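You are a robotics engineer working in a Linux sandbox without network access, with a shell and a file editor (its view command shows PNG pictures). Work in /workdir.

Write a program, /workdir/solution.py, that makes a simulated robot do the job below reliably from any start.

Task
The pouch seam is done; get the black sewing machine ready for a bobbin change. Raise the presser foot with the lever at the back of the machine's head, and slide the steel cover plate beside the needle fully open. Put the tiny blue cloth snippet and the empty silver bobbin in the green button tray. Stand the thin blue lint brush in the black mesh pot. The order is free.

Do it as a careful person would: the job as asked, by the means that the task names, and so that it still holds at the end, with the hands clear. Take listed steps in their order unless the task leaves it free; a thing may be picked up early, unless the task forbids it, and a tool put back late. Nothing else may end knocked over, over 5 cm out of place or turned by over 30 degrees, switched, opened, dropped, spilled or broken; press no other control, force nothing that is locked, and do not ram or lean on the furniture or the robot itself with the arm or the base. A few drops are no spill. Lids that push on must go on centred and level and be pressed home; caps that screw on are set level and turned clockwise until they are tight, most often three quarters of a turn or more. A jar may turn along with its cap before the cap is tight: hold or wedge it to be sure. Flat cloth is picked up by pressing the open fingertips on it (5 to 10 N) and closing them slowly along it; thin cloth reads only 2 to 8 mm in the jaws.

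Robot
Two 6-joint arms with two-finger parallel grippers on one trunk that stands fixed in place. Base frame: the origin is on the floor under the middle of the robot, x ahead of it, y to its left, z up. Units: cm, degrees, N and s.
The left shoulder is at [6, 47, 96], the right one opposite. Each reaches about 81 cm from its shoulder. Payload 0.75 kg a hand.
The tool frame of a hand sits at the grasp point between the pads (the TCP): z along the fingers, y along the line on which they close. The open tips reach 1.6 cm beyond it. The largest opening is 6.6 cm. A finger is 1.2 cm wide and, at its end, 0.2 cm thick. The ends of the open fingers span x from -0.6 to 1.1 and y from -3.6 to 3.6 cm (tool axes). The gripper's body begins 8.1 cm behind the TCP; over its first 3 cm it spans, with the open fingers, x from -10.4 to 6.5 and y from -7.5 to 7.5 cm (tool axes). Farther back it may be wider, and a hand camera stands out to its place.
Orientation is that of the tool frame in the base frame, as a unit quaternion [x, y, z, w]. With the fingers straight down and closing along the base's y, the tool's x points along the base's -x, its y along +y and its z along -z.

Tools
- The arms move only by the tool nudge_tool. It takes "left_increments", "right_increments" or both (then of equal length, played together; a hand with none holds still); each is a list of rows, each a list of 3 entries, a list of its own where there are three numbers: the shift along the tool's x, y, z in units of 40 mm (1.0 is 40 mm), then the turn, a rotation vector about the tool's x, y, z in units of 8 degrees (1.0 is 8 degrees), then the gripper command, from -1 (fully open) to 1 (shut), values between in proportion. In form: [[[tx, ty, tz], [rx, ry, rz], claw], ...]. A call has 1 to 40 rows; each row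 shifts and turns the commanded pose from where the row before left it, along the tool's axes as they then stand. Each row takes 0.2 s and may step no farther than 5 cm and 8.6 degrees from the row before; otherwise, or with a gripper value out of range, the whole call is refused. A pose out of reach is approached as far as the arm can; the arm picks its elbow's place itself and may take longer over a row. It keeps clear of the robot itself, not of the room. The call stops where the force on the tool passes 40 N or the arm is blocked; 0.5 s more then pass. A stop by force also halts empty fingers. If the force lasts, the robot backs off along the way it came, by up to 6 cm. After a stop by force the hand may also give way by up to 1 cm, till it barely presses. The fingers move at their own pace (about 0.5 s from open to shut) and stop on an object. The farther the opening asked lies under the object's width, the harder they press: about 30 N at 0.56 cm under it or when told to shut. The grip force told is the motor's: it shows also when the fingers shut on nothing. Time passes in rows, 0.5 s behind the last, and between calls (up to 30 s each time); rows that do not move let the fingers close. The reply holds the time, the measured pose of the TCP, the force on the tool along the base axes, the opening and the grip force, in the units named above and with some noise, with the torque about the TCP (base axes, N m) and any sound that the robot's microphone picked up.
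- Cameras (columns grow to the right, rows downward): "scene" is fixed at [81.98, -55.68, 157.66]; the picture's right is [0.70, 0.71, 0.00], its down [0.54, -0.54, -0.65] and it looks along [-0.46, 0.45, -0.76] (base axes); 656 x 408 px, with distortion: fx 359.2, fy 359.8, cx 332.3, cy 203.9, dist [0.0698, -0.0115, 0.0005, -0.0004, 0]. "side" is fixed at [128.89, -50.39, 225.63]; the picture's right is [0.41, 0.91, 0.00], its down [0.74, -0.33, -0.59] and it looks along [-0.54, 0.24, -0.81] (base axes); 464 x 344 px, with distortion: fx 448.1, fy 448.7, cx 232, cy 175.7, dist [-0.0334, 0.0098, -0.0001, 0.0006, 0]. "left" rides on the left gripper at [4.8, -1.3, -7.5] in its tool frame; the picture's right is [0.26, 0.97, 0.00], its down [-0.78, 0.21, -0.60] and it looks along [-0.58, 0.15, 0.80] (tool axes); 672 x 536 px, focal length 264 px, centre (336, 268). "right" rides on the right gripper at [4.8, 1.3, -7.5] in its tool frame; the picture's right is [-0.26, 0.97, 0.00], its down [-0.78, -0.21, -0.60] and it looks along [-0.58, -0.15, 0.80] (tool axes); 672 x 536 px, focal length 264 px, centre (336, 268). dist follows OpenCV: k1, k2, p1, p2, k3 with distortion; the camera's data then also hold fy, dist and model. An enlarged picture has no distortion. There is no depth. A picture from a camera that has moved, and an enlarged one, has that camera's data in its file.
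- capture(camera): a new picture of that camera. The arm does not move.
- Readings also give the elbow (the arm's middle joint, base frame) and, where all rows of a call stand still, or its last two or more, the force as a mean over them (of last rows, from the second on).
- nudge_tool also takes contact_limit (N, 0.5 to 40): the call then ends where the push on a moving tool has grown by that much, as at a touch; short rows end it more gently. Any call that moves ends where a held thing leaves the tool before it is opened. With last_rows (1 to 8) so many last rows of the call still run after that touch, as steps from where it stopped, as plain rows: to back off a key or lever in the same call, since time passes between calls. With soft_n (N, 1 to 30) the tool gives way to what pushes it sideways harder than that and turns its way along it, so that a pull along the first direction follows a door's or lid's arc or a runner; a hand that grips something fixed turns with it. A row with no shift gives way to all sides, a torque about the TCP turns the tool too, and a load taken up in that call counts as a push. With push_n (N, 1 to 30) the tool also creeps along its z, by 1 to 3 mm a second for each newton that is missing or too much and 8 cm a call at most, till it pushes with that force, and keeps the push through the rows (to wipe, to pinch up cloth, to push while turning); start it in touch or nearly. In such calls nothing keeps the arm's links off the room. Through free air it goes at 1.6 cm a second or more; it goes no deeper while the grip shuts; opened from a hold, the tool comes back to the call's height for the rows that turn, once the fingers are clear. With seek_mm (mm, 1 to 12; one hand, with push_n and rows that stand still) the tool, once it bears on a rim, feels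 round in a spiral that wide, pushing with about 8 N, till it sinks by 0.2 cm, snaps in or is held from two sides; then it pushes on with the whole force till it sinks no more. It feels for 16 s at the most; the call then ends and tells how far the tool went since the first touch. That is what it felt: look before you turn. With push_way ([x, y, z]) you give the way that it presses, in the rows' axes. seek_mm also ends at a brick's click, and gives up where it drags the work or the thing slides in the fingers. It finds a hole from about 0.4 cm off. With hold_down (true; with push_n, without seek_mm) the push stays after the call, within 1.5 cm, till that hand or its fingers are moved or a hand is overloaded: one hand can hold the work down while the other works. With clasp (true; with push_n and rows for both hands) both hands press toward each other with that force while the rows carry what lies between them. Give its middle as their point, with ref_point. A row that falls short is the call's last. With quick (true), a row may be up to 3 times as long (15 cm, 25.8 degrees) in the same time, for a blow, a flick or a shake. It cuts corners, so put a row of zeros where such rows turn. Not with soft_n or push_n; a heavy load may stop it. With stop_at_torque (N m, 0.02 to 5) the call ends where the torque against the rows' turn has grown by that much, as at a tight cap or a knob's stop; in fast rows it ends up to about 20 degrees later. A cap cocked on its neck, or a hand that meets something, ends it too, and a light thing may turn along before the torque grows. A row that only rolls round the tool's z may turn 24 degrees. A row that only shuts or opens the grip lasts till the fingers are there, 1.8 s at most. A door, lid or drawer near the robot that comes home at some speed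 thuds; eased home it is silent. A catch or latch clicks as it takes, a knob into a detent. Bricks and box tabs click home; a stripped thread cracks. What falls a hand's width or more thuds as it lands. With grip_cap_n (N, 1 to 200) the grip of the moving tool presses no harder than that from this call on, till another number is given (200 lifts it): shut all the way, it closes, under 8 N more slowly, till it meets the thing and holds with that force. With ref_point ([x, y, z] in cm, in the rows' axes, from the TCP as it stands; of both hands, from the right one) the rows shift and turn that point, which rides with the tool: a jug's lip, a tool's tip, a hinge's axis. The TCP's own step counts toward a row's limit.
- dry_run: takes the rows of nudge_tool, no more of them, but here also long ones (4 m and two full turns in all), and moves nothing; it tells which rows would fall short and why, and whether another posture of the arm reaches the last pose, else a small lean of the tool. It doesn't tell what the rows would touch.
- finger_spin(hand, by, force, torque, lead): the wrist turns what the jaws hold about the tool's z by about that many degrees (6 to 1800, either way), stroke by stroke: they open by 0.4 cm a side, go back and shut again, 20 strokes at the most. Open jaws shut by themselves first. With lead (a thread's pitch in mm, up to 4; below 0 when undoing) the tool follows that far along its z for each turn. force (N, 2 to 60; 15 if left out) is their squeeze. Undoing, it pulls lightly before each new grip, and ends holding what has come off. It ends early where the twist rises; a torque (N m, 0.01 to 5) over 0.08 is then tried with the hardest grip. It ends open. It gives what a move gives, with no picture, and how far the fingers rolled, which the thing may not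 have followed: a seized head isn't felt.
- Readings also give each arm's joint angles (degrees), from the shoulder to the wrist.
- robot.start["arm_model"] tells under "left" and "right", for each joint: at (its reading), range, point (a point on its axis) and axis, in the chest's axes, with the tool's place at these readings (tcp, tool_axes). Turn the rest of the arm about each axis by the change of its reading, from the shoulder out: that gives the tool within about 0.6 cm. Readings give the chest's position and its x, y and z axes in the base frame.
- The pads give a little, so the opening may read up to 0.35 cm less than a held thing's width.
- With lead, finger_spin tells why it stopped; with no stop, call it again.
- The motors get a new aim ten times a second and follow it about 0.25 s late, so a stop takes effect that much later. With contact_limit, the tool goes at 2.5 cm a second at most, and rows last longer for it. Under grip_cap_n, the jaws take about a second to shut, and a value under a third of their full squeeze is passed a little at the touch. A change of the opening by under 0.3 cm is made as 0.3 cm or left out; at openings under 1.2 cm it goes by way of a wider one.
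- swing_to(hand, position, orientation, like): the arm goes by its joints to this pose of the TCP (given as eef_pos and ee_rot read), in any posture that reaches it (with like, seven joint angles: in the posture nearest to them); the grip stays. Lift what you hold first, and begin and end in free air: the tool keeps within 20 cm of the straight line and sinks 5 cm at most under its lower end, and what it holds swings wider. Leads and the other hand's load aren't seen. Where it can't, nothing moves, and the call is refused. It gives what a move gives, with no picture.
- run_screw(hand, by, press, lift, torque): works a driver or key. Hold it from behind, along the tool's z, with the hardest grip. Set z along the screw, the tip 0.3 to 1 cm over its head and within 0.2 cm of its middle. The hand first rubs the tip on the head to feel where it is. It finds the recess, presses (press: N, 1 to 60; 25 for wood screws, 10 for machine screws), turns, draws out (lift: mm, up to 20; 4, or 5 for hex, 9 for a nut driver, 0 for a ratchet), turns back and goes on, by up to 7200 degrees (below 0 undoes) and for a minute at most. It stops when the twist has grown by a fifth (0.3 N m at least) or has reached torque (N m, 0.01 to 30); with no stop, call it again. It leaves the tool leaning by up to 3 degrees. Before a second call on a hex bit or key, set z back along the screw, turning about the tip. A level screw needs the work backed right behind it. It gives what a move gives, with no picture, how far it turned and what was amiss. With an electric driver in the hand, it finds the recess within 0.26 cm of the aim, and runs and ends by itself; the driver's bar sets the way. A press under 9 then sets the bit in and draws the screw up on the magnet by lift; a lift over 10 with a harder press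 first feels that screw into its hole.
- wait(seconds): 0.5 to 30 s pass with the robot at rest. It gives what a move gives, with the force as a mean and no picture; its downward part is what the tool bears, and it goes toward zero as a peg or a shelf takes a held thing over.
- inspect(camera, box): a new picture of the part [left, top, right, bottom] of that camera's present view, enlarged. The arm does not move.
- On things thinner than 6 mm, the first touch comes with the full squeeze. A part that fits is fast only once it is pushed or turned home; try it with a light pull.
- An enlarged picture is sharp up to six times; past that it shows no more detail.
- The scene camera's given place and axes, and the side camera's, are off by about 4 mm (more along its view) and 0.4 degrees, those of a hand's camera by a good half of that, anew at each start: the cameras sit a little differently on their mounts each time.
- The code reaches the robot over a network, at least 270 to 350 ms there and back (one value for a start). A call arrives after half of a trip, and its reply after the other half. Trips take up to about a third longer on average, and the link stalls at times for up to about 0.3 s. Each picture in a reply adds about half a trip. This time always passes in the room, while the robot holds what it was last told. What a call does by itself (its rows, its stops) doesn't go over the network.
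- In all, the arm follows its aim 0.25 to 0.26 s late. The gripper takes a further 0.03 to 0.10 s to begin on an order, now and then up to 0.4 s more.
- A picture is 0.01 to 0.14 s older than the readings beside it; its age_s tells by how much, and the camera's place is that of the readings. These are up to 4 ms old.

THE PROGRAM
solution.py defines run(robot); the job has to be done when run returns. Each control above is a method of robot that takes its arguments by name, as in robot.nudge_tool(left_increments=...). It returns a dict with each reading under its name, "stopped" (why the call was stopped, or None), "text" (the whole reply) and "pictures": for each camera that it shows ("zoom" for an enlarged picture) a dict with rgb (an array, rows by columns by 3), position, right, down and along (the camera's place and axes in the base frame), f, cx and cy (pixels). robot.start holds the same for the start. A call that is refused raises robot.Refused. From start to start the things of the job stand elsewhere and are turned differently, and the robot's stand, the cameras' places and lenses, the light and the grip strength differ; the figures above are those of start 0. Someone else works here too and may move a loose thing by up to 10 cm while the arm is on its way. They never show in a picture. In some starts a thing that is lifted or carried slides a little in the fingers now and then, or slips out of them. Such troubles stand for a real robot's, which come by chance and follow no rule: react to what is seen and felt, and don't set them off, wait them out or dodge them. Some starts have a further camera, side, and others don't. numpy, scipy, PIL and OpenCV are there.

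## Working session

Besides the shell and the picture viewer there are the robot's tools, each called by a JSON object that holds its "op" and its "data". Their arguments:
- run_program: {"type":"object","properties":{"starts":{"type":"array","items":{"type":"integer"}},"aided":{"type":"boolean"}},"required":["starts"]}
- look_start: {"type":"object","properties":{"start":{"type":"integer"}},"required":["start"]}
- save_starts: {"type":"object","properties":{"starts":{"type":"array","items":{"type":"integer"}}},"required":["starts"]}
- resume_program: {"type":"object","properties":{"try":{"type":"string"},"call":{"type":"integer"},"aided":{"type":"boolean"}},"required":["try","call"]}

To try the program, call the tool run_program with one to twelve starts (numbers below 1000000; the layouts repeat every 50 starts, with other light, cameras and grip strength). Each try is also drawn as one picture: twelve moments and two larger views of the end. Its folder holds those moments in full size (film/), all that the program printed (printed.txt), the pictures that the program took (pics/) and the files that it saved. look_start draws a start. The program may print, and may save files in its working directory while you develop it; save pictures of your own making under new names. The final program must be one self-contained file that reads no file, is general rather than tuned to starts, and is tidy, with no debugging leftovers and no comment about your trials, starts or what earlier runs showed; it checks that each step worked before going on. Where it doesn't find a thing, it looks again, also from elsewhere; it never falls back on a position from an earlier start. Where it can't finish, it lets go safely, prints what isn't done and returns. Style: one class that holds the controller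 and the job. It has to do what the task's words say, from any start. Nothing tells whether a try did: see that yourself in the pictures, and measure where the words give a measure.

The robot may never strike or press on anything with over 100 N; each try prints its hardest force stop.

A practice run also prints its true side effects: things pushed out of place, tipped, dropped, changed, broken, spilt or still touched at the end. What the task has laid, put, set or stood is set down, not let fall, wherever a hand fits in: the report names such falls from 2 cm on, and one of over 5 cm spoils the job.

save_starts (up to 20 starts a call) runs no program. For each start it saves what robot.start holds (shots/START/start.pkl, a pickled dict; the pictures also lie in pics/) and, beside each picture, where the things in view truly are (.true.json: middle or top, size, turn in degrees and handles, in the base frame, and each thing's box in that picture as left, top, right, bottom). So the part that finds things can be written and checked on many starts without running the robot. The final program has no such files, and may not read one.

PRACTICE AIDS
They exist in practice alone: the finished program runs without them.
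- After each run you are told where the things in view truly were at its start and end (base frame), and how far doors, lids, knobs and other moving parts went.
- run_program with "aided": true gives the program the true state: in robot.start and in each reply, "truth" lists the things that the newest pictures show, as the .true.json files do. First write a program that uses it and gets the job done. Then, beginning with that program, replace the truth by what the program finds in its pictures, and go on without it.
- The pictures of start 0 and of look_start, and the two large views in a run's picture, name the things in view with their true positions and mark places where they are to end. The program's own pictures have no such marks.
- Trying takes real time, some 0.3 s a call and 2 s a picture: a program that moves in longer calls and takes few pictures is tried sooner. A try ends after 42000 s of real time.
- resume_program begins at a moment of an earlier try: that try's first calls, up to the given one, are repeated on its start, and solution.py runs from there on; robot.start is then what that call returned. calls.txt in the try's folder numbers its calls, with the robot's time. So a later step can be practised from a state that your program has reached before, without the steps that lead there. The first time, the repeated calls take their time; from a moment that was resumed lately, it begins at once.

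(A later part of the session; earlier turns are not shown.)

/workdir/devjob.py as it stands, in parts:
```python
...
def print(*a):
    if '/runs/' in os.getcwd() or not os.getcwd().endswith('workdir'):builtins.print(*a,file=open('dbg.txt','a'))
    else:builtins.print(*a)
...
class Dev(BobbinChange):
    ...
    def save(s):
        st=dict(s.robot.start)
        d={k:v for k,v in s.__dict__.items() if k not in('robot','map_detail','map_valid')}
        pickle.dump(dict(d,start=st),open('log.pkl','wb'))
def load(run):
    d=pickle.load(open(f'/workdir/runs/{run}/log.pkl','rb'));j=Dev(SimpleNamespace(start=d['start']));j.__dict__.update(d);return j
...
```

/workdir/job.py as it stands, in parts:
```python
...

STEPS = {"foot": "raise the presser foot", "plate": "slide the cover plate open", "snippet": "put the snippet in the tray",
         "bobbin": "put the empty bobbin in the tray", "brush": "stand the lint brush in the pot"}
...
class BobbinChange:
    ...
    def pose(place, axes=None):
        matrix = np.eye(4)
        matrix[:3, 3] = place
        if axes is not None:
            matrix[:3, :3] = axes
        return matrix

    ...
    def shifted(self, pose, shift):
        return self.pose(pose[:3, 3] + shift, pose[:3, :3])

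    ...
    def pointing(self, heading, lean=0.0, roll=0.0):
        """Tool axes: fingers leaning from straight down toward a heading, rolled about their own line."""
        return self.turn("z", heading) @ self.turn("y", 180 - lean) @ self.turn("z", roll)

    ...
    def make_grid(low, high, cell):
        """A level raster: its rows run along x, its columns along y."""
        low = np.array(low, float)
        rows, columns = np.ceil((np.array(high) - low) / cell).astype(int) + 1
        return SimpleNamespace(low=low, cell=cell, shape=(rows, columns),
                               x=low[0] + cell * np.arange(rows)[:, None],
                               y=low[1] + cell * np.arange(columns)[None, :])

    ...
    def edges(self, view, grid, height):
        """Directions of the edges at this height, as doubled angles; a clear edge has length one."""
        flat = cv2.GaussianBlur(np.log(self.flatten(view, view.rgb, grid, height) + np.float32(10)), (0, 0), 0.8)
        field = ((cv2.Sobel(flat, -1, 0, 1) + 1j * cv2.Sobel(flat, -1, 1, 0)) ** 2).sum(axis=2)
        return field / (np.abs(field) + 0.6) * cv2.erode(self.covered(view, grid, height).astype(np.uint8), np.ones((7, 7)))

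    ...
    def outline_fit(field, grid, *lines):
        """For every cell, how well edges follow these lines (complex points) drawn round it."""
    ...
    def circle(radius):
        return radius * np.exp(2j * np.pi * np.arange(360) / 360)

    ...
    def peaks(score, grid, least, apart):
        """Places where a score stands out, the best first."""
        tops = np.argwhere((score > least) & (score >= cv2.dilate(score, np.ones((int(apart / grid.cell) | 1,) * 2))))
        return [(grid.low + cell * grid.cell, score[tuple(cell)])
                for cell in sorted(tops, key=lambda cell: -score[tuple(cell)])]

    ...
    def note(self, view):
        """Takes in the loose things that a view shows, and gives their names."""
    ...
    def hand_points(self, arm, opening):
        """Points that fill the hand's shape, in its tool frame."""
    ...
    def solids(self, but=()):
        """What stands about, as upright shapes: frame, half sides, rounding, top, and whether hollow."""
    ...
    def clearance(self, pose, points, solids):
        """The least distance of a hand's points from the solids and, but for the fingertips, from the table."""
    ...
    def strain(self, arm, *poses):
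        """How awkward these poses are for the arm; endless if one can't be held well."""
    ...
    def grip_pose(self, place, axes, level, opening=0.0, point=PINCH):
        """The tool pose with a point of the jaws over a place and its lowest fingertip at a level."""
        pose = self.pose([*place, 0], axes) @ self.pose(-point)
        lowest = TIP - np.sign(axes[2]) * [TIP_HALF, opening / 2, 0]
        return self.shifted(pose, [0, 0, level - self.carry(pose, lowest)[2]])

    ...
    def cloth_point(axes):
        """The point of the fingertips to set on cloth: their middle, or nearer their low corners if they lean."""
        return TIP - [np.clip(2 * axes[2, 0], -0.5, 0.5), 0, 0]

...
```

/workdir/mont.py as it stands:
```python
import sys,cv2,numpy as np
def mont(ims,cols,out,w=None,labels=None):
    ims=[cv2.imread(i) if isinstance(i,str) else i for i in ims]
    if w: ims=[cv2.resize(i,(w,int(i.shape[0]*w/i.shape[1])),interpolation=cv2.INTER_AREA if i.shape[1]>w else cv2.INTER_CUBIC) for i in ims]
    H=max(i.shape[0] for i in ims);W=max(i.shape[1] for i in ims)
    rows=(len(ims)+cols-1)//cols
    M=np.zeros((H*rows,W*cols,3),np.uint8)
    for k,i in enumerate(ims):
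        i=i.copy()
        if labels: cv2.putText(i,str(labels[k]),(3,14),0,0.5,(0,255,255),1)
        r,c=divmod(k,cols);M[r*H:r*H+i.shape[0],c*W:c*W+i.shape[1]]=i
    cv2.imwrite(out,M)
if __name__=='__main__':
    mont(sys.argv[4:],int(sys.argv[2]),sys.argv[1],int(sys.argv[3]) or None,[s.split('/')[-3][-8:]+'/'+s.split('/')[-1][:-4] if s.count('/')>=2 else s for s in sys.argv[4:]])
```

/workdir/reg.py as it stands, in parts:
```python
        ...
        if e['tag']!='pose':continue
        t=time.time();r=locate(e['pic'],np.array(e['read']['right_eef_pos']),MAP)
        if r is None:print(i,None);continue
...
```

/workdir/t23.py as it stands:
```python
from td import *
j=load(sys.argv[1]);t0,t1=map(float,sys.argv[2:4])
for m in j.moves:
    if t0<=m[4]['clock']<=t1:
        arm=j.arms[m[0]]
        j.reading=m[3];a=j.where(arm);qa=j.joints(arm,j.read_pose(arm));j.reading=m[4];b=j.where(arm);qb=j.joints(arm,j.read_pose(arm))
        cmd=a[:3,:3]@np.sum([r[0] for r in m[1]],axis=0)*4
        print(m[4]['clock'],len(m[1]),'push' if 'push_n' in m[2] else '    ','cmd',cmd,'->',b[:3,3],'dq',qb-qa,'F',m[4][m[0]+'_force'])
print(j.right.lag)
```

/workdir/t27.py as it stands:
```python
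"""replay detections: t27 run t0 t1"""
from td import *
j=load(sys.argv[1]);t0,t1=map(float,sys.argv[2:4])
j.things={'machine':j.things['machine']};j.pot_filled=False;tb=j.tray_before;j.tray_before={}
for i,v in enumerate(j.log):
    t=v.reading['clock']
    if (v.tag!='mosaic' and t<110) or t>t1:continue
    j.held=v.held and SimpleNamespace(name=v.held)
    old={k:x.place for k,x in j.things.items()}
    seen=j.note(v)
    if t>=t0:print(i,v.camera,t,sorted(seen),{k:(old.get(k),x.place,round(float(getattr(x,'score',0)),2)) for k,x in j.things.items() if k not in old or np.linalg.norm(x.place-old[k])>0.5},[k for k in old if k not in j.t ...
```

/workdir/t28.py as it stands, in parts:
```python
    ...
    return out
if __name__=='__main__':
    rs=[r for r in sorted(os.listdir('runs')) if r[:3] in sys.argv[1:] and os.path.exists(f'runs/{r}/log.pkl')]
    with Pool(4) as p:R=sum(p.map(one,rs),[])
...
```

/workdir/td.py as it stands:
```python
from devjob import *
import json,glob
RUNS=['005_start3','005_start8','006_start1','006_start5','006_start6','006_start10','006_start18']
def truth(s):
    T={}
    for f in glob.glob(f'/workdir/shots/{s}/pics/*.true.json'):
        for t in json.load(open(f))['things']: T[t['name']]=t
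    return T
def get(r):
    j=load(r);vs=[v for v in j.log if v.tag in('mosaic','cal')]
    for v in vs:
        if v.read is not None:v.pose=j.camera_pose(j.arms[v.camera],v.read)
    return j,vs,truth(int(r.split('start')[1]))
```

View /workdir/runs/031_start218/film.png

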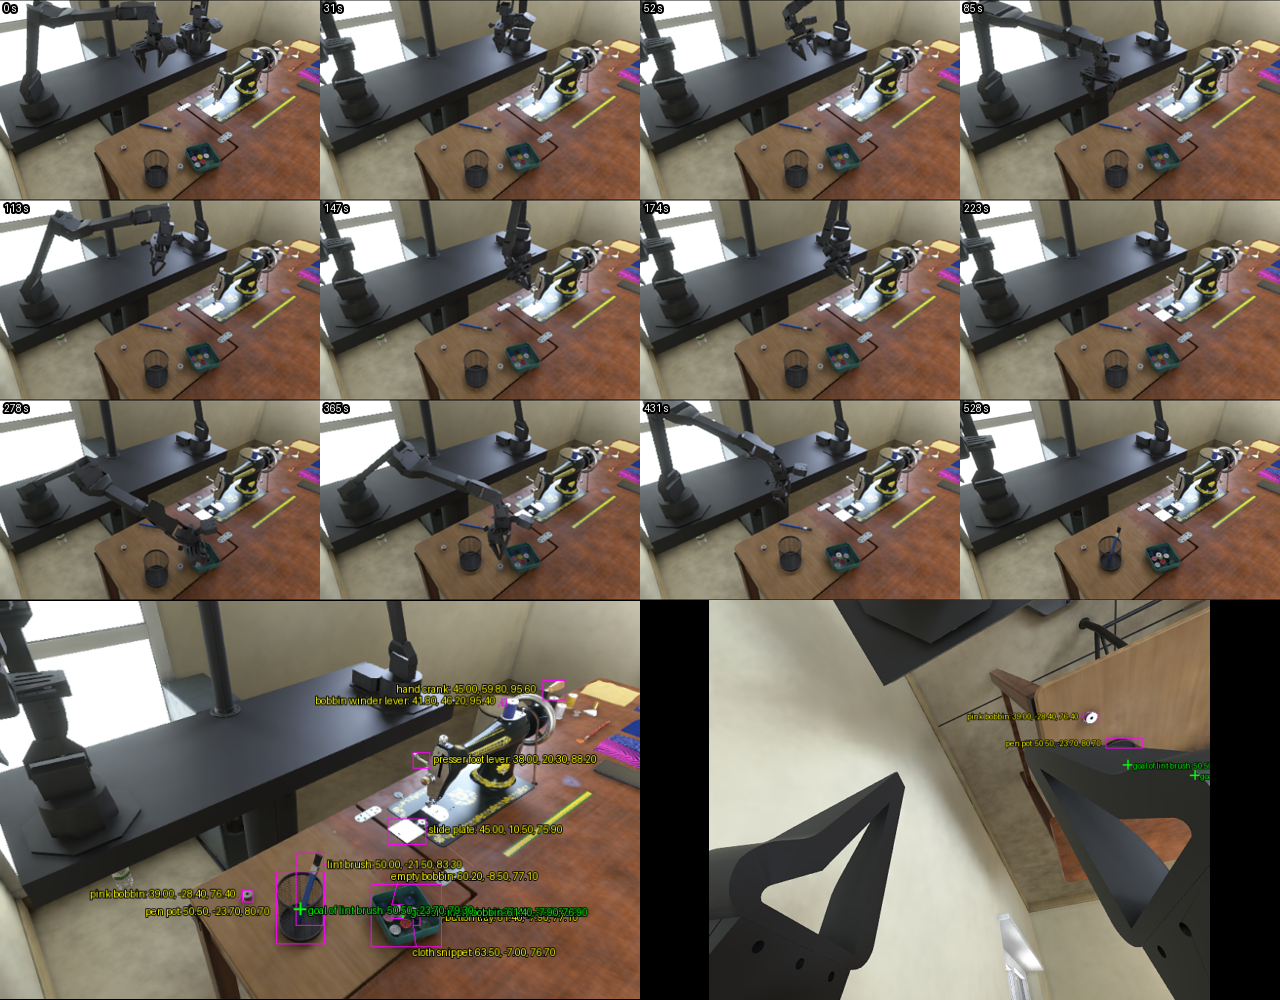

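```bash
cd /workdir && cat tl.py; python t27.py 031_start218 200 400; cat > t31.py <<'E'
"""t31 run i... : show logged views"""
from td import *
from PIL import Image
j=load(sys.argv[1]);ims=[]
g=j.make_grid(WORK_AREA[0],[WORK_AREA[1,0],j.things['machine'].place[1]+9],0.1)
for i in map(int,sys.argv[2:]):
    v=j.log[i];im=cv2.resize(v.rgb,(int(v.rgb.shape[1]*536/v.rgb.shape[0]),536));cv2.putText(im,str(i),(5,25),0,.8,(255,255,0),2)
    ims.append(np.pad(im,((0,0),(0,max(0,672-im.shape[1])),(0,0)))[:,(max(0,im.shape[1]-672))//2:][:,:672])
    rim=j.outline_fit(j.edges(v,g,TOP+POT_HEIGHT),g,j.circle(POT_RADIUS),j.circle(POT_RADIUS-.3));foot=j.outline_fit(j.edges(v,g,TOP+.3),g,j.circle(POT_RADIUS))
    print(i,v.camera,v.reading['clock'],v.pose[:3,3],[t['centre'] for t in v.truth or [] if t['name']=='pen pot'],[(p,round(float(s),2)) for p,s in j.peaks((rim+foot)/2,g,.15,4)[:2]],[(p,round(float(s),2)) for p,s in j.peaks(rim,g,.15,4)[:1]])
while len(ims)%3 and len(ims)>3:ims.append(ims[0]*0)
Image.fromarray(np.vstack([np.hstack(ims[k:k+3]) for k in range(0,len(ims),3)])).save('v/a.png')
E
python t31.py 031_start218 25 26 27 28 29 30
```

```text
"""truth timeline: tl.py run name"""
from td import *
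j=load(sys.argv[1]);last=None
for i,v in enumerate(j.log):
    for t in getattr(v,'truth',0) or []:
        if sys.argv[2] in t['name'] and t['name'] in('cloth snippet','empty bobbin','lint brush','pen pot','button tray'):
            k=(t['centre'],t.get('lies_open'),t.get('tilt'))
            if k!=last:print(i,v.camera,v.reading['clock'],*k,v.held,'w',v.reading['right_gripper_width'])
            last=k
15 left 211.6 [] {} []
16 right 232.1 ['bobbin', 'tray'] {} []
17 right 236.8 ['bobbin', 'snippet', 'tray'] {} []
18 scene 243.4 ['brush', 'snippet', 'tray', 'wound bobbin'] {} []
19 right 243.4 ['snippet'] {} []
20 right 250.6 ['snippet'] {} []
21 scene 265.0 ['pot', 'tray'] {} []
22 right 265.0 ['tray'] {} []
23 scene 270.2 ['pot', 'tray'] {} []
24 right 270.2 ['tray'] {} []
25 right 284.9 ['bobbin', 'tray'] {} []
26 right 288.2 ['bobbin', 'tray'] {} []
27 right 292.0 ['bobbin', 'tray'] {} []
28 right 310.2 ['tray'] {} []
29 right 314.5 ['bobbin', 'tray'] {} []
30 right 331.8 ['bobbin', 'tray'] {} []
31 right 336.1 ['bobbin', 'tray'] {} []
32 scene 345.9 ['bobbin', 'pot', 'tray', 'wound bobbin'] {'pot': (array([ 57.1, -25.9]), array([ 52.2, -22.6]), 0.6)} []
33 right 345.9 ['bobbin', 'tray'] {} []
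34 right 354.6 ['bobbin', 'tray'] {} []
35 right 359.2 ['bobbin', 'tray'] {} []
36 scene 366.5 ['bobbin', 'brush', 'pot', 'tray', 'wound bobbin'] {'pot': (array([ 52.2, -22.6]), array([ 50.8, -23.8]), 0.66)} []
37 right 366.5 ['bobbin'] {} []
38 right 382.5 ['bobbin', 'tray'] {'bobbin': (array([ 59.8, -17.1]), array([ 60.7, -17.8]), 0.76)} []
39 right 386.6 ['bobbin', 'tray'] {} []
40 scene 393.7 ['bobbin', 'brush', 'pot', 'tray', 'wound bobbin'] {} []
41 right 393.7 ['bobbin', 'tray'] {} []
25 right 284.9 [ 47.84 -16.84  93.26] [[56.7, -25.7, 80.7]] [(array([ 62.2, -19.7]), 0.2), (array([60.4, -7.6]), 0.18)] [(array([58.7,  2.8]), 0.2)]
26 right 288.2 [ 48.   -16.51  93.25] [[56.7, -25.7, 80.7]] [(array([60.4, -7.6]), 0.2), (array([ 62.2, -19.6]), 0.18)] [(array([59.4,  3.6]), 0.2)]
27 right 292.0 [ 47.87 -22.23  95.26] [[53.3, -20.2, 80.7]] [(array([ 54.2, -20.8]), 0.4), (array([ 61.9, -15.8]), 0.16)] [(array([ 53.9, -20.8]), 0.54)]
28 right 310.2 [ 47.84 -16.73  93.  ] [[53.3, -20.8, 80.7]] [(array([60.4, -7.6]), 0.17), (array([63.5, -3.4]), 0.16)] [(array([ 53.7, -21. ]), 0.21)]
29 right 314.5 [ 47.81 -22.39  95.6 ] [[53.3, -20.8, 80.7]] [(array([ 54. , -21.1]), 0.39), (array([ 61.1, -16.9]), 0.16)] [(array([ 53.8, -21.1]), 0.51)]
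30 right 331.8 [ 48.05 -16.71  93.36] [[53.2, -21.3, 80.7]] [(array([60.3, -7.6]), 0.2), (array([59.1,  3.1]), 0.16)] [(array([ 55.5, -14. ]), 0.22)]
```

View /workdir/v/a.png

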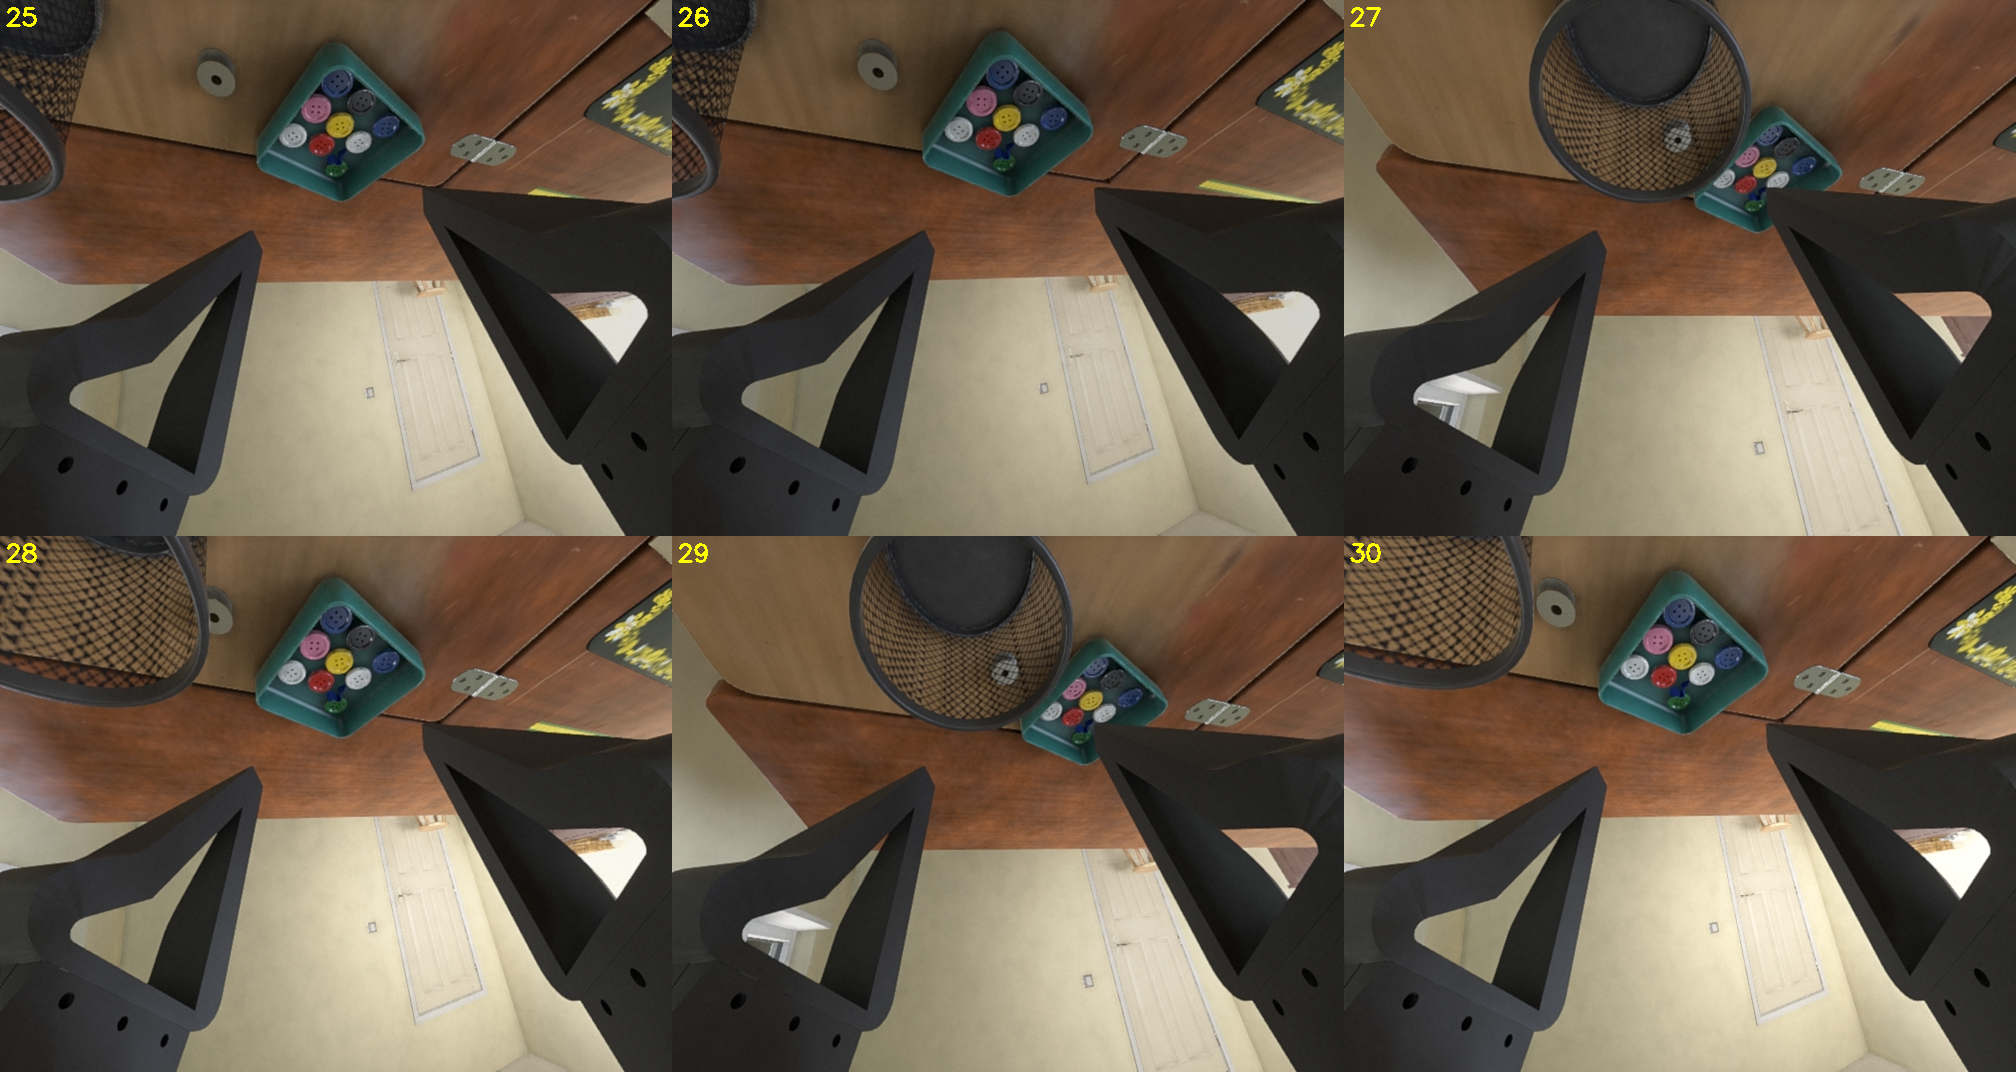

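```bash
cd /workdir && python t27.py 031_start203 505 560; python - <<'E'
from td import *
j=load('031_start203')
print([(i,v.camera,v.reading['clock']) for i,v in enumerate(j.log) if 515<v.reading['clock']<556])
R=pickle.load(open('/workdir/v/det.pkl','rb'))
for n in('tray','pot'):
  for cam in('scene','right'):
    X=[x for x in R if x['name']==n and x['cam']==cam and x['err'] is not None and x['score']<={'tray':.26,'pot':.41}[n]]
    print(n,cam,len(X),sorted([(round(float(x['err']),1),round(float(x['score']),2)) for x in X])[::-1][:16])
E
```

```text
55 scene 521.8 ['tray'] {} []
56 right 521.8 ['tray'] {} []
57 right 529.3 ['pot', 'tray'] {} []
58 scene 537.0 ['tray'] {} []
59 right 537.0 ['tray'] {} []
60 right 544.6 ['pot', 'tray'] {} []
61 scene 551.6 ['tray'] {} []
62 right 551.6 ['tray'] {} []
63 right 559.1 ['pot', 'tray'] {} []
[(55, 'scene', 521.8), (56, 'right', 521.8), (57, 'right', 529.3), (58, 'scene', 537.0), (59, 'right', 537.0), (60, 'right', 544.6), (61, 'scene', 551.6), (62, 'right', 551.6)]
tray scene 16 [(2.0, 0.14), (2.0, 0.14), (0.4, 0.26), (0.4, 0.23), (0.4, 0.2), (0.3, 0.25), (0.3, 0.23), (0.2, 0.26), (0.2, 0.25), (0.2, 0.24), (0.2, 0.22), (0.1, 0.26), (0.1, 0.23), (0.1, 0.22), (0.1, 0.22), (0.1, 0.19)]
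tray right 111 [(18.8, 0.14), (18.2, 0.15), (14.8, 0.11), (9.7, 0.17), (9.3, 0.14), (7.2, 0.11), (7.0, 0.12), (4.3, 0.21), (4.2, 0.17), (3.2, 0.21), (3.2, 0.13), (2.1, 0.1), (2.0, 0.15), (1.6, 0.18), (1.6, 0.14), (1.4, 0.17)]
pot scene 21 [(0.9, 0.36), (0.5, 0.39), (0.5, 0.35), (0.4, 0.4), (0.4, 0.35), (0.3, 0.4), (0.3, 0.35), (0.2, 0.38), (0.2, 0.38), (0.2, 0.38), (0.2, 0.38), (0.2, 0.37), (0.2, 0.37), (0.2, 0.37), (0.2, 0.37), (0.2, 0.36)]
pot right 21 [(1.3, 0.38), (0.9, 0.35), (0.7, 0.37), (0.7, 0.34), (0.6, 0.41), (0.6, 0.38), (0.6, 0.36), (0.6, 0.34), (0.6, 0.34), (0.5, 0.39), (0.5, 0.38), (0.4, 0.41), (0.3, 0.38), (0.3, 0.36), (0.3, 0.34), (0.3, 0.34)]
```

```bash
cd /workdir && python t31.py 031_start203 55 56 57
```

```text
55 scene 521.8 [ 58.77 -52.1  157.54] [[43.0, -23.3, 80.7]] [(array([ 41. , -29.5]), 0.2), (array([45.7,  3.8]), 0.19)] [(array([ 41.3, -29.9]), 0.34)]
56 right 521.8 [ 48.06 -28.81 106.8 ] [[43.0, -23.3, 80.7]] [(array([ 43. , -23.6]), 0.25), (array([43.4,  7.3]), 0.19)] [(array([45.9, -4.9]), 0.33)]
57 right 529.3 [ 34.42 -27.3  103.58] [[43.0, -23.3, 80.7]] [(array([ 43. , -23.5]), 0.49), (array([41.8, -7.6]), 0.21)] [(array([ 42.7, -23.7]), 0.54)]
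```

View /workdir/v/a.png

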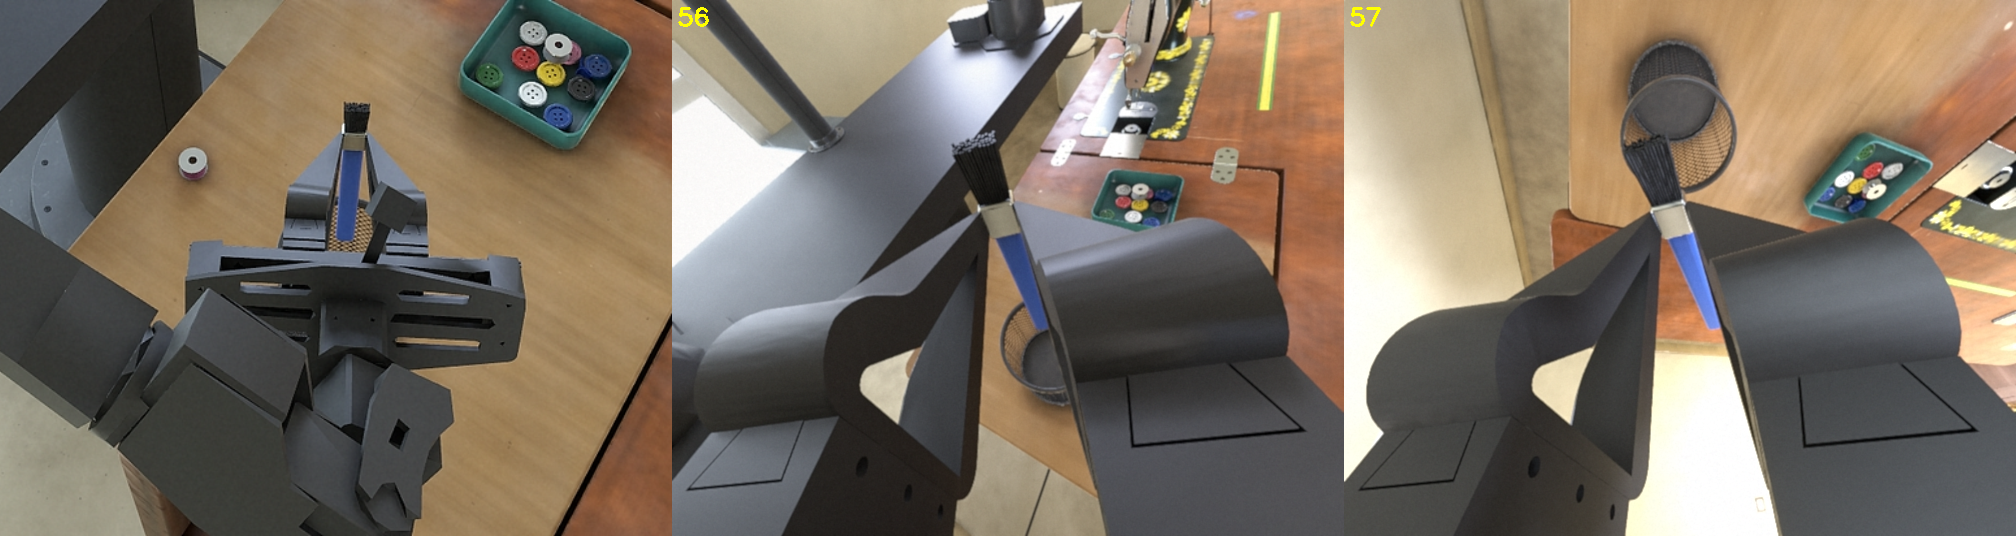

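```bash
cd /workdir && python t23.py 031_start218 292 356 | cut -c1-150; cat > t32.py <<'E'
"""pot score at true place vs best elsewhere, in views with brush held"""
from td import *
import os
from multiprocessing import Pool
def one(r):
    j=load(r);out=[];T=None
    m=[t for v in j.log for t in getattr(v,'truth',0) or [] if t['name']=='presser foot']
    if not m:return out
    off=j.things['machine'].place-(np.array(m[0]['centre'][:2])+[1.6,-4.4])
    for i,v in enumerate(j.log):
        for t in getattr(v,'truth',0) or []:
            if t['name']=='pen pot':T=np.array(t['centre'][:2])+off
        if v.held!='brush':continue
        g=j.make_grid(T-16,T+16,.1)
        s=(j.outline_fit(j.edges(v,g,TOP+POT_HEIGHT),g,j.circle(POT_RADIUS),j.circle(POT_RADIUS-.3))+j.outline_fit(j.edges(v,g,TOP+.3),g,j.circle(POT_RADIUS)))/2
        d=np.hypot(g.x-T[0],g.y-T[1])
        out.append((r[:3]+r[9:],i,v.camera,round(v.reading['right_eef_pos'][2]),round(float(s[d<1].max()),2),round(float(s[(d>2.5)&(d<11)].max()),2)))
    return out
if __name__=='__main__':
    rs=[r for r in sorted(os.listdir('runs')) if r[:3] in sys.argv[1:] and os.path.exists(f'runs/{r}/log.pkl')]
    with Pool(4) as p:R=sum(p.map(one,rs),[])
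    for cam in('scene','right'):
        for hi in(True,False):
            X=[x for x in R if x[2]==cam and (x[3]>95)==hi and x[0]!='031203']
            print(cam,hi,sorted((x[4],x[5]) for x in X))
E
python t32.py 016 020 026 031
```

```text
292.0 4      cmd [-0.51 -7.47  1.72] -> [ 55.07 -19.52  90.4 ] dq [-5.32 -3.16  0.59 -0.41 13.28 -0.36] F [16.8, 9.9, -2.7]
299.6 15      cmd [ 2.39  4.34 -2.12] -> [ 59.45 -17.16  89.97] dq [  8.58  12.28 -16.84 -34.44  10.64  88.39] F [-18.9, -15.7, -1.3]
301.6 6      cmd [-0.52  0.3  -8.53] -> [ 60.75 -16.35  86.51] dq [ 0.31  3.51  2.59 -8.15 -8.51  8.15] F [9.8, 8.0, 25.2]
303.3 4      cmd [-1.39 -0.55 -4.71] -> [ 60.9  -16.25  86.56] dq [-0.02 -0.11  0.43 -0.93 -1.    0.35] F [-6.4, -6.8, 1.0]
305.1 1      cmd [0.29 0.06 2.89] -> [ 60.69 -16.26  87.37] dq [ 0.1  -0.69 -0.69  1.65  1.66 -2.02] F [-3.3, -3.0, -8.3]
306.2 1      cmd [ 0.36 -0.06  0.74] -> [ 61.   -16.35  88.12] dq [-0.23 -0.59 -0.05 -0.42 -0.29  0.17] F [1.6, 2.0, -6.1]
310.2 16      cmd [-3.76  4.76  1.05] -> [ 55.4  -12.97  89.62] dq [ -3.41 -11.16  14.22  42.16 -15.61 -94.49] F [17.8, 14.6, -2.5]
314.5 4      cmd [-0.35 -6.98  0.65] -> [ 55.05 -19.63  90.82] dq [-5.58 -3.83  0.58  0.8  13.12 -1.09] F [15.4, 10.0, -3.1]
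321.7 14      cmd [ 2.32  4.41 -2.45] -> [ 59.17 -16.88  89.94] dq [ 11.57  12.11 -11.59 -49.06   7.66  82.66] F [-13.6, -13.0, 1.6]
323.7 6      cmd [-0.28  0.01 -8.72] -> [ 60.32 -16.11  85.7 ] dq [ 0.05  5.    1.27 -8.99 -6.34  8.99] F [1.6, 3.1, 23.8]
325.4 3      cmd [-1.06 -0.83 -4.07] -> [ 60.42 -16.04  85.76] dq [-0.1  -0.12  0.26 -0.48 -0.71  0.  ] F [-3.6, -5.3, -1.2]
326.8 2      cmd [ 0.33 -0.    4.41] -> [ 60.32 -16.07  88.14] dq [ 0.05 -2.22 -1.01  3.18  2.24 -4.01] F [-1.4, -0.6, -7.7]
327.9 1      cmd [ 0.11 -0.03  0.43] -> [ 60.39 -16.08  88.58] dq [-0.1  -0.48  0.1   0.06 -0.2  -0.44] F [1.9, 3.9, -7.5]
331.8 15      cmd [-3.49  4.02  0.14] -> [ 55.59 -12.92  89.95] dq [ -6.05 -10.35   9.5   54.97 -14.87 -87.01] F [18.1, 14.7, -2.6]
336.1 4      cmd [-0.59 -7.04  0.32] -> [ 54.92 -19.7   90.76] dq [-5.4  -4.11  1.89  0.22 12.08  0.75] F [15.8, 10.2, -2.6]
343.8 16      cmd [ 2.68  4.6  -2.13] -> [ 59.25 -17.    90.02] dq [  7.65  17.91 -29.63 -25.36  23.21  91.12] F [-21.9, -17.6, -3.4]
345.9 6      cmd [-0.24 -0.2  -8.85] -> [ 59.45 -17.1   82.  ] dq [-0.17  5.82  4.77 -2.47 -9.4   4.94] F [6.4, 6.0, 5.5]
350.5 5      cmd [ 0.8   0.17 10.99] -> [ 59.64 -17.08  89.67] dq [-0.11 -4.55 -6.52  2.58 10.15 -5.58] F [-1.9, -1.3, -7.2]
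354.6 16      cmd [-0.98  5.93 -0.16] -> [ 55.32 -12.71  89.79] dq [ -1.51 -15.14  29.99  24.21 -36.56 -89.81] F [17.8, 14.0, -1.9]
[0.05 1.18 0.44 0.16 0.23 0.04]
scene True [(0.4, 0.13), (0.41, 0.14), (0.48, 0.18), (0.49, 0.21), (0.51, 0.26), (0.51, 0.26), (0.52, 0.24), (0.52, 0.28), (0.53, 0.24), (0.53, 0.25), (0.54, 0.23), (0.54, 0.26), (0.54, 0.26), (0.55, 0.25), (0.56, 0.24), (0.56, 0.24), (0.56, 0.25), (0.57, 0.2), (0.57, 0.27), (0.57, 0.34), (0.58, 0.24), (0.58, 0.25), (0.58, 0.27), (0.58, 0.27), (0.6, 0.25), (0.6, 0.26), (0.61, 0.22), (0.61, 0.27), (0.62, 0.2), (0.62, 0.23), (0.62, 0.27), (0.62, 0.28), (0.63, 0.27), (0.64, 0.28), (0.67, 0.27), (0.67, 0.3), (0.68, 0.22)]
scene False [(0.22, 0.13), (0.31, 0.16), (0.35, 0.22), (0.36, 0.18), (0.37, 0.21), (0.38, 0.22), (0.39, 0.19), (0.39, 0.21), (0.4, 0.26), (0.41, 0.19), (0.42, 0.2), (0.43, 0.21), (0.44, 0.22), (0.45, 0.19), (0.45, 0.21), (0.45, 0.23), (0.46, 0.24), (0.46, 0.24), (0.48, 0.25), (0.49, 0.24), (0.49, 0.25), (0.5, 0.2), (0.5, 0.24), (0.5, 0.31), (0.51, 0.23), (0.51, 0.23), (0.51, 0.27), (0.52, 0.22), (0.52, 0.23), (0.52, 0.24), (0.52, 0.24), (0.53, 0.21), (0.54, 0.25), (0.56, 0.19), (0.56, 0.27), (0.6, 0.18)]
right True [(0.0, 0.0), (0.0, 0.0), (0.0, 0.0), (0.0, 0.0), (0.0, 0.0), (0.0, 0.06), (0.15, 0.18), (0.17, 0.2), (0.18, 0.16), (0.18, 0.2), (0.2, 0.16), (0.2, 0.17), (0.2, 0.18), (0.2, 0.19), (0.2, 0.2), (0.2, 0.21), (0.21, 0.17), (0.21, 0.18), (0.21, 0.19), (0.22, 0.14), (0.22, 0.18), (0.23, 0.17), (0.23, 0.17), (0.23, 0.2), (0.25, 0.17), (0.25, 0.18), (0.25, 0.19), (0.25, 0.22), (0.26, 0.18), (0.27, 0.17), (0.29, 0.17), (0.29, 0.18), (0.3, 0.17), (0.32, 0.19), (0.34, 0.21), (0.36, 0.18), (0.36, 0.19)]
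right False [(0.1, 0.17), (0.12, 0.19), (0.13, 0.17), (0.13, 0.19), (0.15, 0.14), (0.15, 0.18), (0.16, 0.16), (0.17, 0.12), (0.17, 0.15), (0.17, 0.16), (0.18, 0.16), (0.18, 0.18), (0.19, 0.18), (0.19, 0.18), (0.19, 0.18), (0.2, 0.16), (0.2, 0.17), (0.2, 0.17), (0.2, 0.18), (0.2, 0.2), (0.21, 0.18), (0.21, 0.2), (0.22, 0.12), (0.22, 0.17), (0.22, 0.17), (0.22, 0.18), (0.22, 0.19), (0.23, 0.17), (0.24, 0.16), (0.24, 0.16), (0.24, 0.19), (0.25, 0.19), (0.28, 0.14), (0.29, 0.13), (0.31, 0.09), (0.34, 0.09)]
```

```bash
cd /workdir && for r in runs/021_* runs/026_* runs/031_*; do awk -v r=$(basename $r) '/^grip/{g=($2=="snippet");if(g){line=r" "$0}} g&&/^press miss/{s=$0;sub(/ t .*/,"",s);sub(/press miss/,"m",s);line=line" "s} g&&/^(shut|BLOCKED)/{s=$0;sub(/.* w /,"w ",s);sub(/ q .*/,"",s);print line,$1,s;g=0}' $r/dbg.txt; done | sed 's/grip snippet//; s/_start/_/; s/  */ /g' | cut -c1-170; cat > t33.py <<'E'
from td import *
j=load('031_start203');j.things={'machine':j.things['machine']};j.pot_filled=False;j.held=None;j.missed=[];j.tray_before={};j.longest_span=58
for i,v in enumerate(j.log[:18]):
    if i==0 or i>14:j.note(v)
print({k:(t.place,round(t.yaw)) for k,t in j.things.items()})
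s=j.things['snippet'];pts=j.hand_points(j.right,2.2)
for turn in(80,90,100,260,270,280):
  for lean in range(-30,61,10):
    ax=j.pointing(s.yaw+turn,lean);p=j.grip_pose(s.place,ax,TOP+.05,point=j.cloth_point(ax))
    st=j.strain(j.right,p,j.shifted(p,[0,0,3]))
    if st<9:print(turn,lean,round(st,2),round(j.clearance(p,pts,j.solids(but=['snippet'])),2),end=' | ')
  print()
E
python t33.py
```

```text
021_12 [-0.34 0. -0.94] 0.49 3.31 [42.98 -3.5 ] shut w 0.04 29.9
021_14 [-0.82 0. -0.57] 4.06 0.49 [36.79 -2.98] shut w 0.22 8.4
021_16 [-0.42 0. -0.91] 0.76 3.06 [37.34 1.65] shut w 0.2 8.6
021_55 [-0.17 0. -0.98] 1.26 0.86 [36.79 -3.75] shut w 0.21 8.6
021_60 [ 0.42 0. -0.91] 0.85 2.47 [37.74 2.4 ] shut w 0.16 19.5
021_68 [-0.34 0. -0.94] 0.52 2.26 [42.74 -2.4 ] shut w 0.16 21.2
026_110 [-0.42 0. -0.91] 0.76 3.06 [36.92 2.71] m [-0.18 -0.01 0. ] shut w 0.21 8.7
026_118 [-0.26 0. -0.97] 0.48 2.2 [41.43 -2.49] m [ 0.04 0. -0. ] shut w 0.21 8.0
026_50 [-0. 0. -1.] 0.04 4.05 [41.73 -7.64] m [-0.38 -0.02 0. ] m [-0.19 -0.01 0. ] shut w 0.21 5.6
026_51 [-0.09 0. -1. ] 0.16 3.4 [37.64 -2.89] m [-0.03 -0. 0. ] shut w 0.22 8.7
026_53 [ 0.42 0. -0.91] 1.08 1.2 [37.24 2.46] m [-0.01 -0. 0. ] shut w 0.0 17.6
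026_53 [-0.82 0. -0.57] 3.3 0.82 [37.52 2.73] m [-0.43 0.06 -0. ] m [ 0.15 -0.02 0. ] shut w 0.0 22.0
026_53 [ 0.5 0. -0.87] 4.49 0.71 [37.45 2.41] m [ 0.15 -0.04 -0. ] shut w 0.17 8.2
026_56 [-0.09 0. -1. ] 0.14 3.91 [37.89 -3.84] m [-0.19 -0.01 0. ] shut w 0.2 9.0
026_58 [-0. 0. -1.] 0.08 4.05 [41.83 -7.24] m [-0.16 -0.01 0. ] shut w 0.21 8.9
026_62 [-0.26 0. -0.97] 0.48 3.54 [42.87 -3.04] m [-0.02 -0. 0. ] shut w 0.21 8.9
026_64 [ 0.5 0. -0.87] 2.55 0.66 [37.74 -2.64] m [-0.11 -0.01 0. ] shut w 0.0 23.3
026_64 [ 0.34 0. -0.94] 5.41 0.64 [37.96 -2.75] m [-0.25 -0.05 0. ] m [-0.29 -0.06 0. ] m [-0.15 -0.03 0. ] shut w 0.18 7.5
026_66 [-0.42 0. -0.91] 0.78 3.06 [36.77 2.35] m [-0.01 -0. 0. ] shut w 0.19 8.4
031_101 [-0.09 0. -1. ] 0.13 3.54 [36.42 -2.9 ] m [-0.12 -0.01 0. ] shut w 0.2 7.7
031_115 [-0.09 0. -1. ] 0.13 3.91 [37.6 -3.65] m [ 0.2 0.01 -0. ] shut w 0.22 8.0
031_116 [-0.42 0. -0.91] 0.78 3.06 [37.29 2.46] m [-0.14 -0.01 0. ] shut w 0.19 8.3
031_203 [-0.77 0. -0.64] 2.13 1.01 [37.34 1.86] m [ 0.38 0.02 -0. ] m [-0.28 -0.01 0. ] m [-0.99 -0.04 0. ] shut w 0.0 7.7
031_203 [-0.82 0. -0.57] 2.91 0.81 [37.1 -1.25] m [ 0. 0. -0.] shut w 0.0 18.3
031_203 [-0.09 0. -1. ] 7.62 -0.09 [37.99 -2.05] BLOCKED w 2.18 0.6
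031_203 [ 0.34 0. -0.94] 7.63 -0.09 [37.95 -2. ] m [-0. -0. 0.] shut w 0.19 8.4
031_206 [-0.09 0. -1. ] 0.14 3.91 [37.58 -3.4 ] m [-0.19 -0.01 0. ] shut w 0.22 8.4
031_208 [-0. 0. -1.] 0.03 4.05 [41.98 -8.03] m [-0.2 -0.02 0. ] shut w 0.19 8.4
031_218 [-0.34 0. -0.94] 0.49 2.26 [43.03 -3.14] m [-0.01 -0. 0. ] shut w 0.2 13.1
031_219 [-0. 0. -1.] 0.11 4.05 [37.04 -3.54] m [ 0.18 0.01 -0. ] shut w 0.2 7.5
031_261 [-0.09 0. -1. ] 0.14 3.91 [37.68 -3.85] m [-0.28 -0.01 0. ] shut w 0.21 8.4
031_266 [-0.42 0. -0.91] 0.77 3.06 [36.62 2.16] m [-0.11 -0.01 0. ] shut w 0.4 3.9
031_268 [-0.26 0. -0.97] 0.49 2.22 [41.2 -2.65] m [-0.01 0. -0. ] shut w 0.22 9.1
031_56 [-0.09 0. -1. ] 0.14 3.91 [37.89 -3.84] m [ 0.05 0. -0. ] shut w 0.18 16.6
{'machine': (array([40. , 20.2]), 0), 'tray': (array([44.28,  0.53]), 0), 'pot': (array([ 42.9, -23.4]), 0), 'brush': (array([ 39.8 , -12.42]), 167), 'snippet': (array([37.34,  1.86]), 93), 'wound bobbin': (array([ 28.3, -20.2]), 0), 'bobbin': (array([ 58.2, -17. ]), 0)}Traceback (most recent call last):
  File "/workdir/t33.py", line 11, in <module>
    if st<9:print(turn,lean,round(st,2),round(j.clearance(p,pts,j.solids(but=['snippet'])),2),end=' | ')
            ~~~~~^^^^^^^^^^^^^^^^^^^^^^^^^^^^^^^^^^^^^^^^^^^^^^^^^^^^^^^^^^^^^^^^^^^^^^^^^^^^^^^^^^^^^^^
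TypeError: print() got an unexpected keyword argument 'end'
```

```bash
cd /workdir && sed -i 's/^from td import \*/from td import *\nprint=builtins.print/' t33.py && python t33.py; cat t26.py; python t26.py 031_start203 026_start53 026_start64
```

```text
{'machine': (array([40. , 20.2]), 0), 'tray': (array([44.28,  0.53]), 0), 'pot': (array([ 42.9, -23.4]), 0), 'brush': (array([ 39.8 , -12.42]), 167), 'snippet': (array([37.34,  1.86]), 93), 'wound bobbin': (array([ 28.3, -20.2]), 0), 'bobbin': (array([ 58.2, -17. ]), 0)}
80 -30 0.5 0.68 | 80 -20 0.76 0.52 | 80 -10 1.33 0.23 | 
90 -30 0.22 0.78 | 90 -20 0.39 0.68 | 90 -10 1.04 0.37 | 
100 -30 0.13 0.57 | 100 -20 0.21 0.35 | 100 -10 0.82 0.16 | 
260 10 1.39 0.21 | 260 20 0.79 0.46 | 260 30 0.53 0.63 | 260 40 0.51 0.75 | 260 50 0.64 0.9 | 260 60 0.86 -0.03 | 
270 10 1.09 0.32 | 270 20 0.39 0.62 | 270 30 0.21 0.74 | 270 40 0.26 0.86 | 270 50 0.41 1.01 | 270 60 0.62 -0.03 | 
280 10 0.86 0.1 | 280 20 0.16 0.29 | 280 30 0.09 0.53 | 280 40 0.16 0.65 | 280 50 0.26 0.79 | 280 60 0.47 -0.03 | 
"""pictures at touch-down on the snippet"""
from td import *
from mont import mont
ims=[];lab=[]
for r in sys.argv[1:]:
    j=load(r)
    for v in j.log:
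        if v.camera=='right' and 1.9<v.reading['right_gripper_width']<2.4 and v.held is None:
            P=j.true_pose(j.right,v.read)
            if j.carry(P,TIP)[2]>77:continue
            u=j.project(v,j.carry(P,TIP)).astype(int)
            im=np.ascontiguousarray(v.rgb[u[1]-55:u[1]+45,u[0]-65:u[0]+65,::-1])
            w=[m[4]['right_gripper_width'] for m in j.moves if m[0]=='right' and m[4]['clock']>v.reading['clock']][0]
            ims.append(im);lab.append('%s t%.0f %.2f w%.2f'%(r[9:],v.reading['clock'],P[2,0],w))
mont(ims,5,'v/a.png',300,lab)
```

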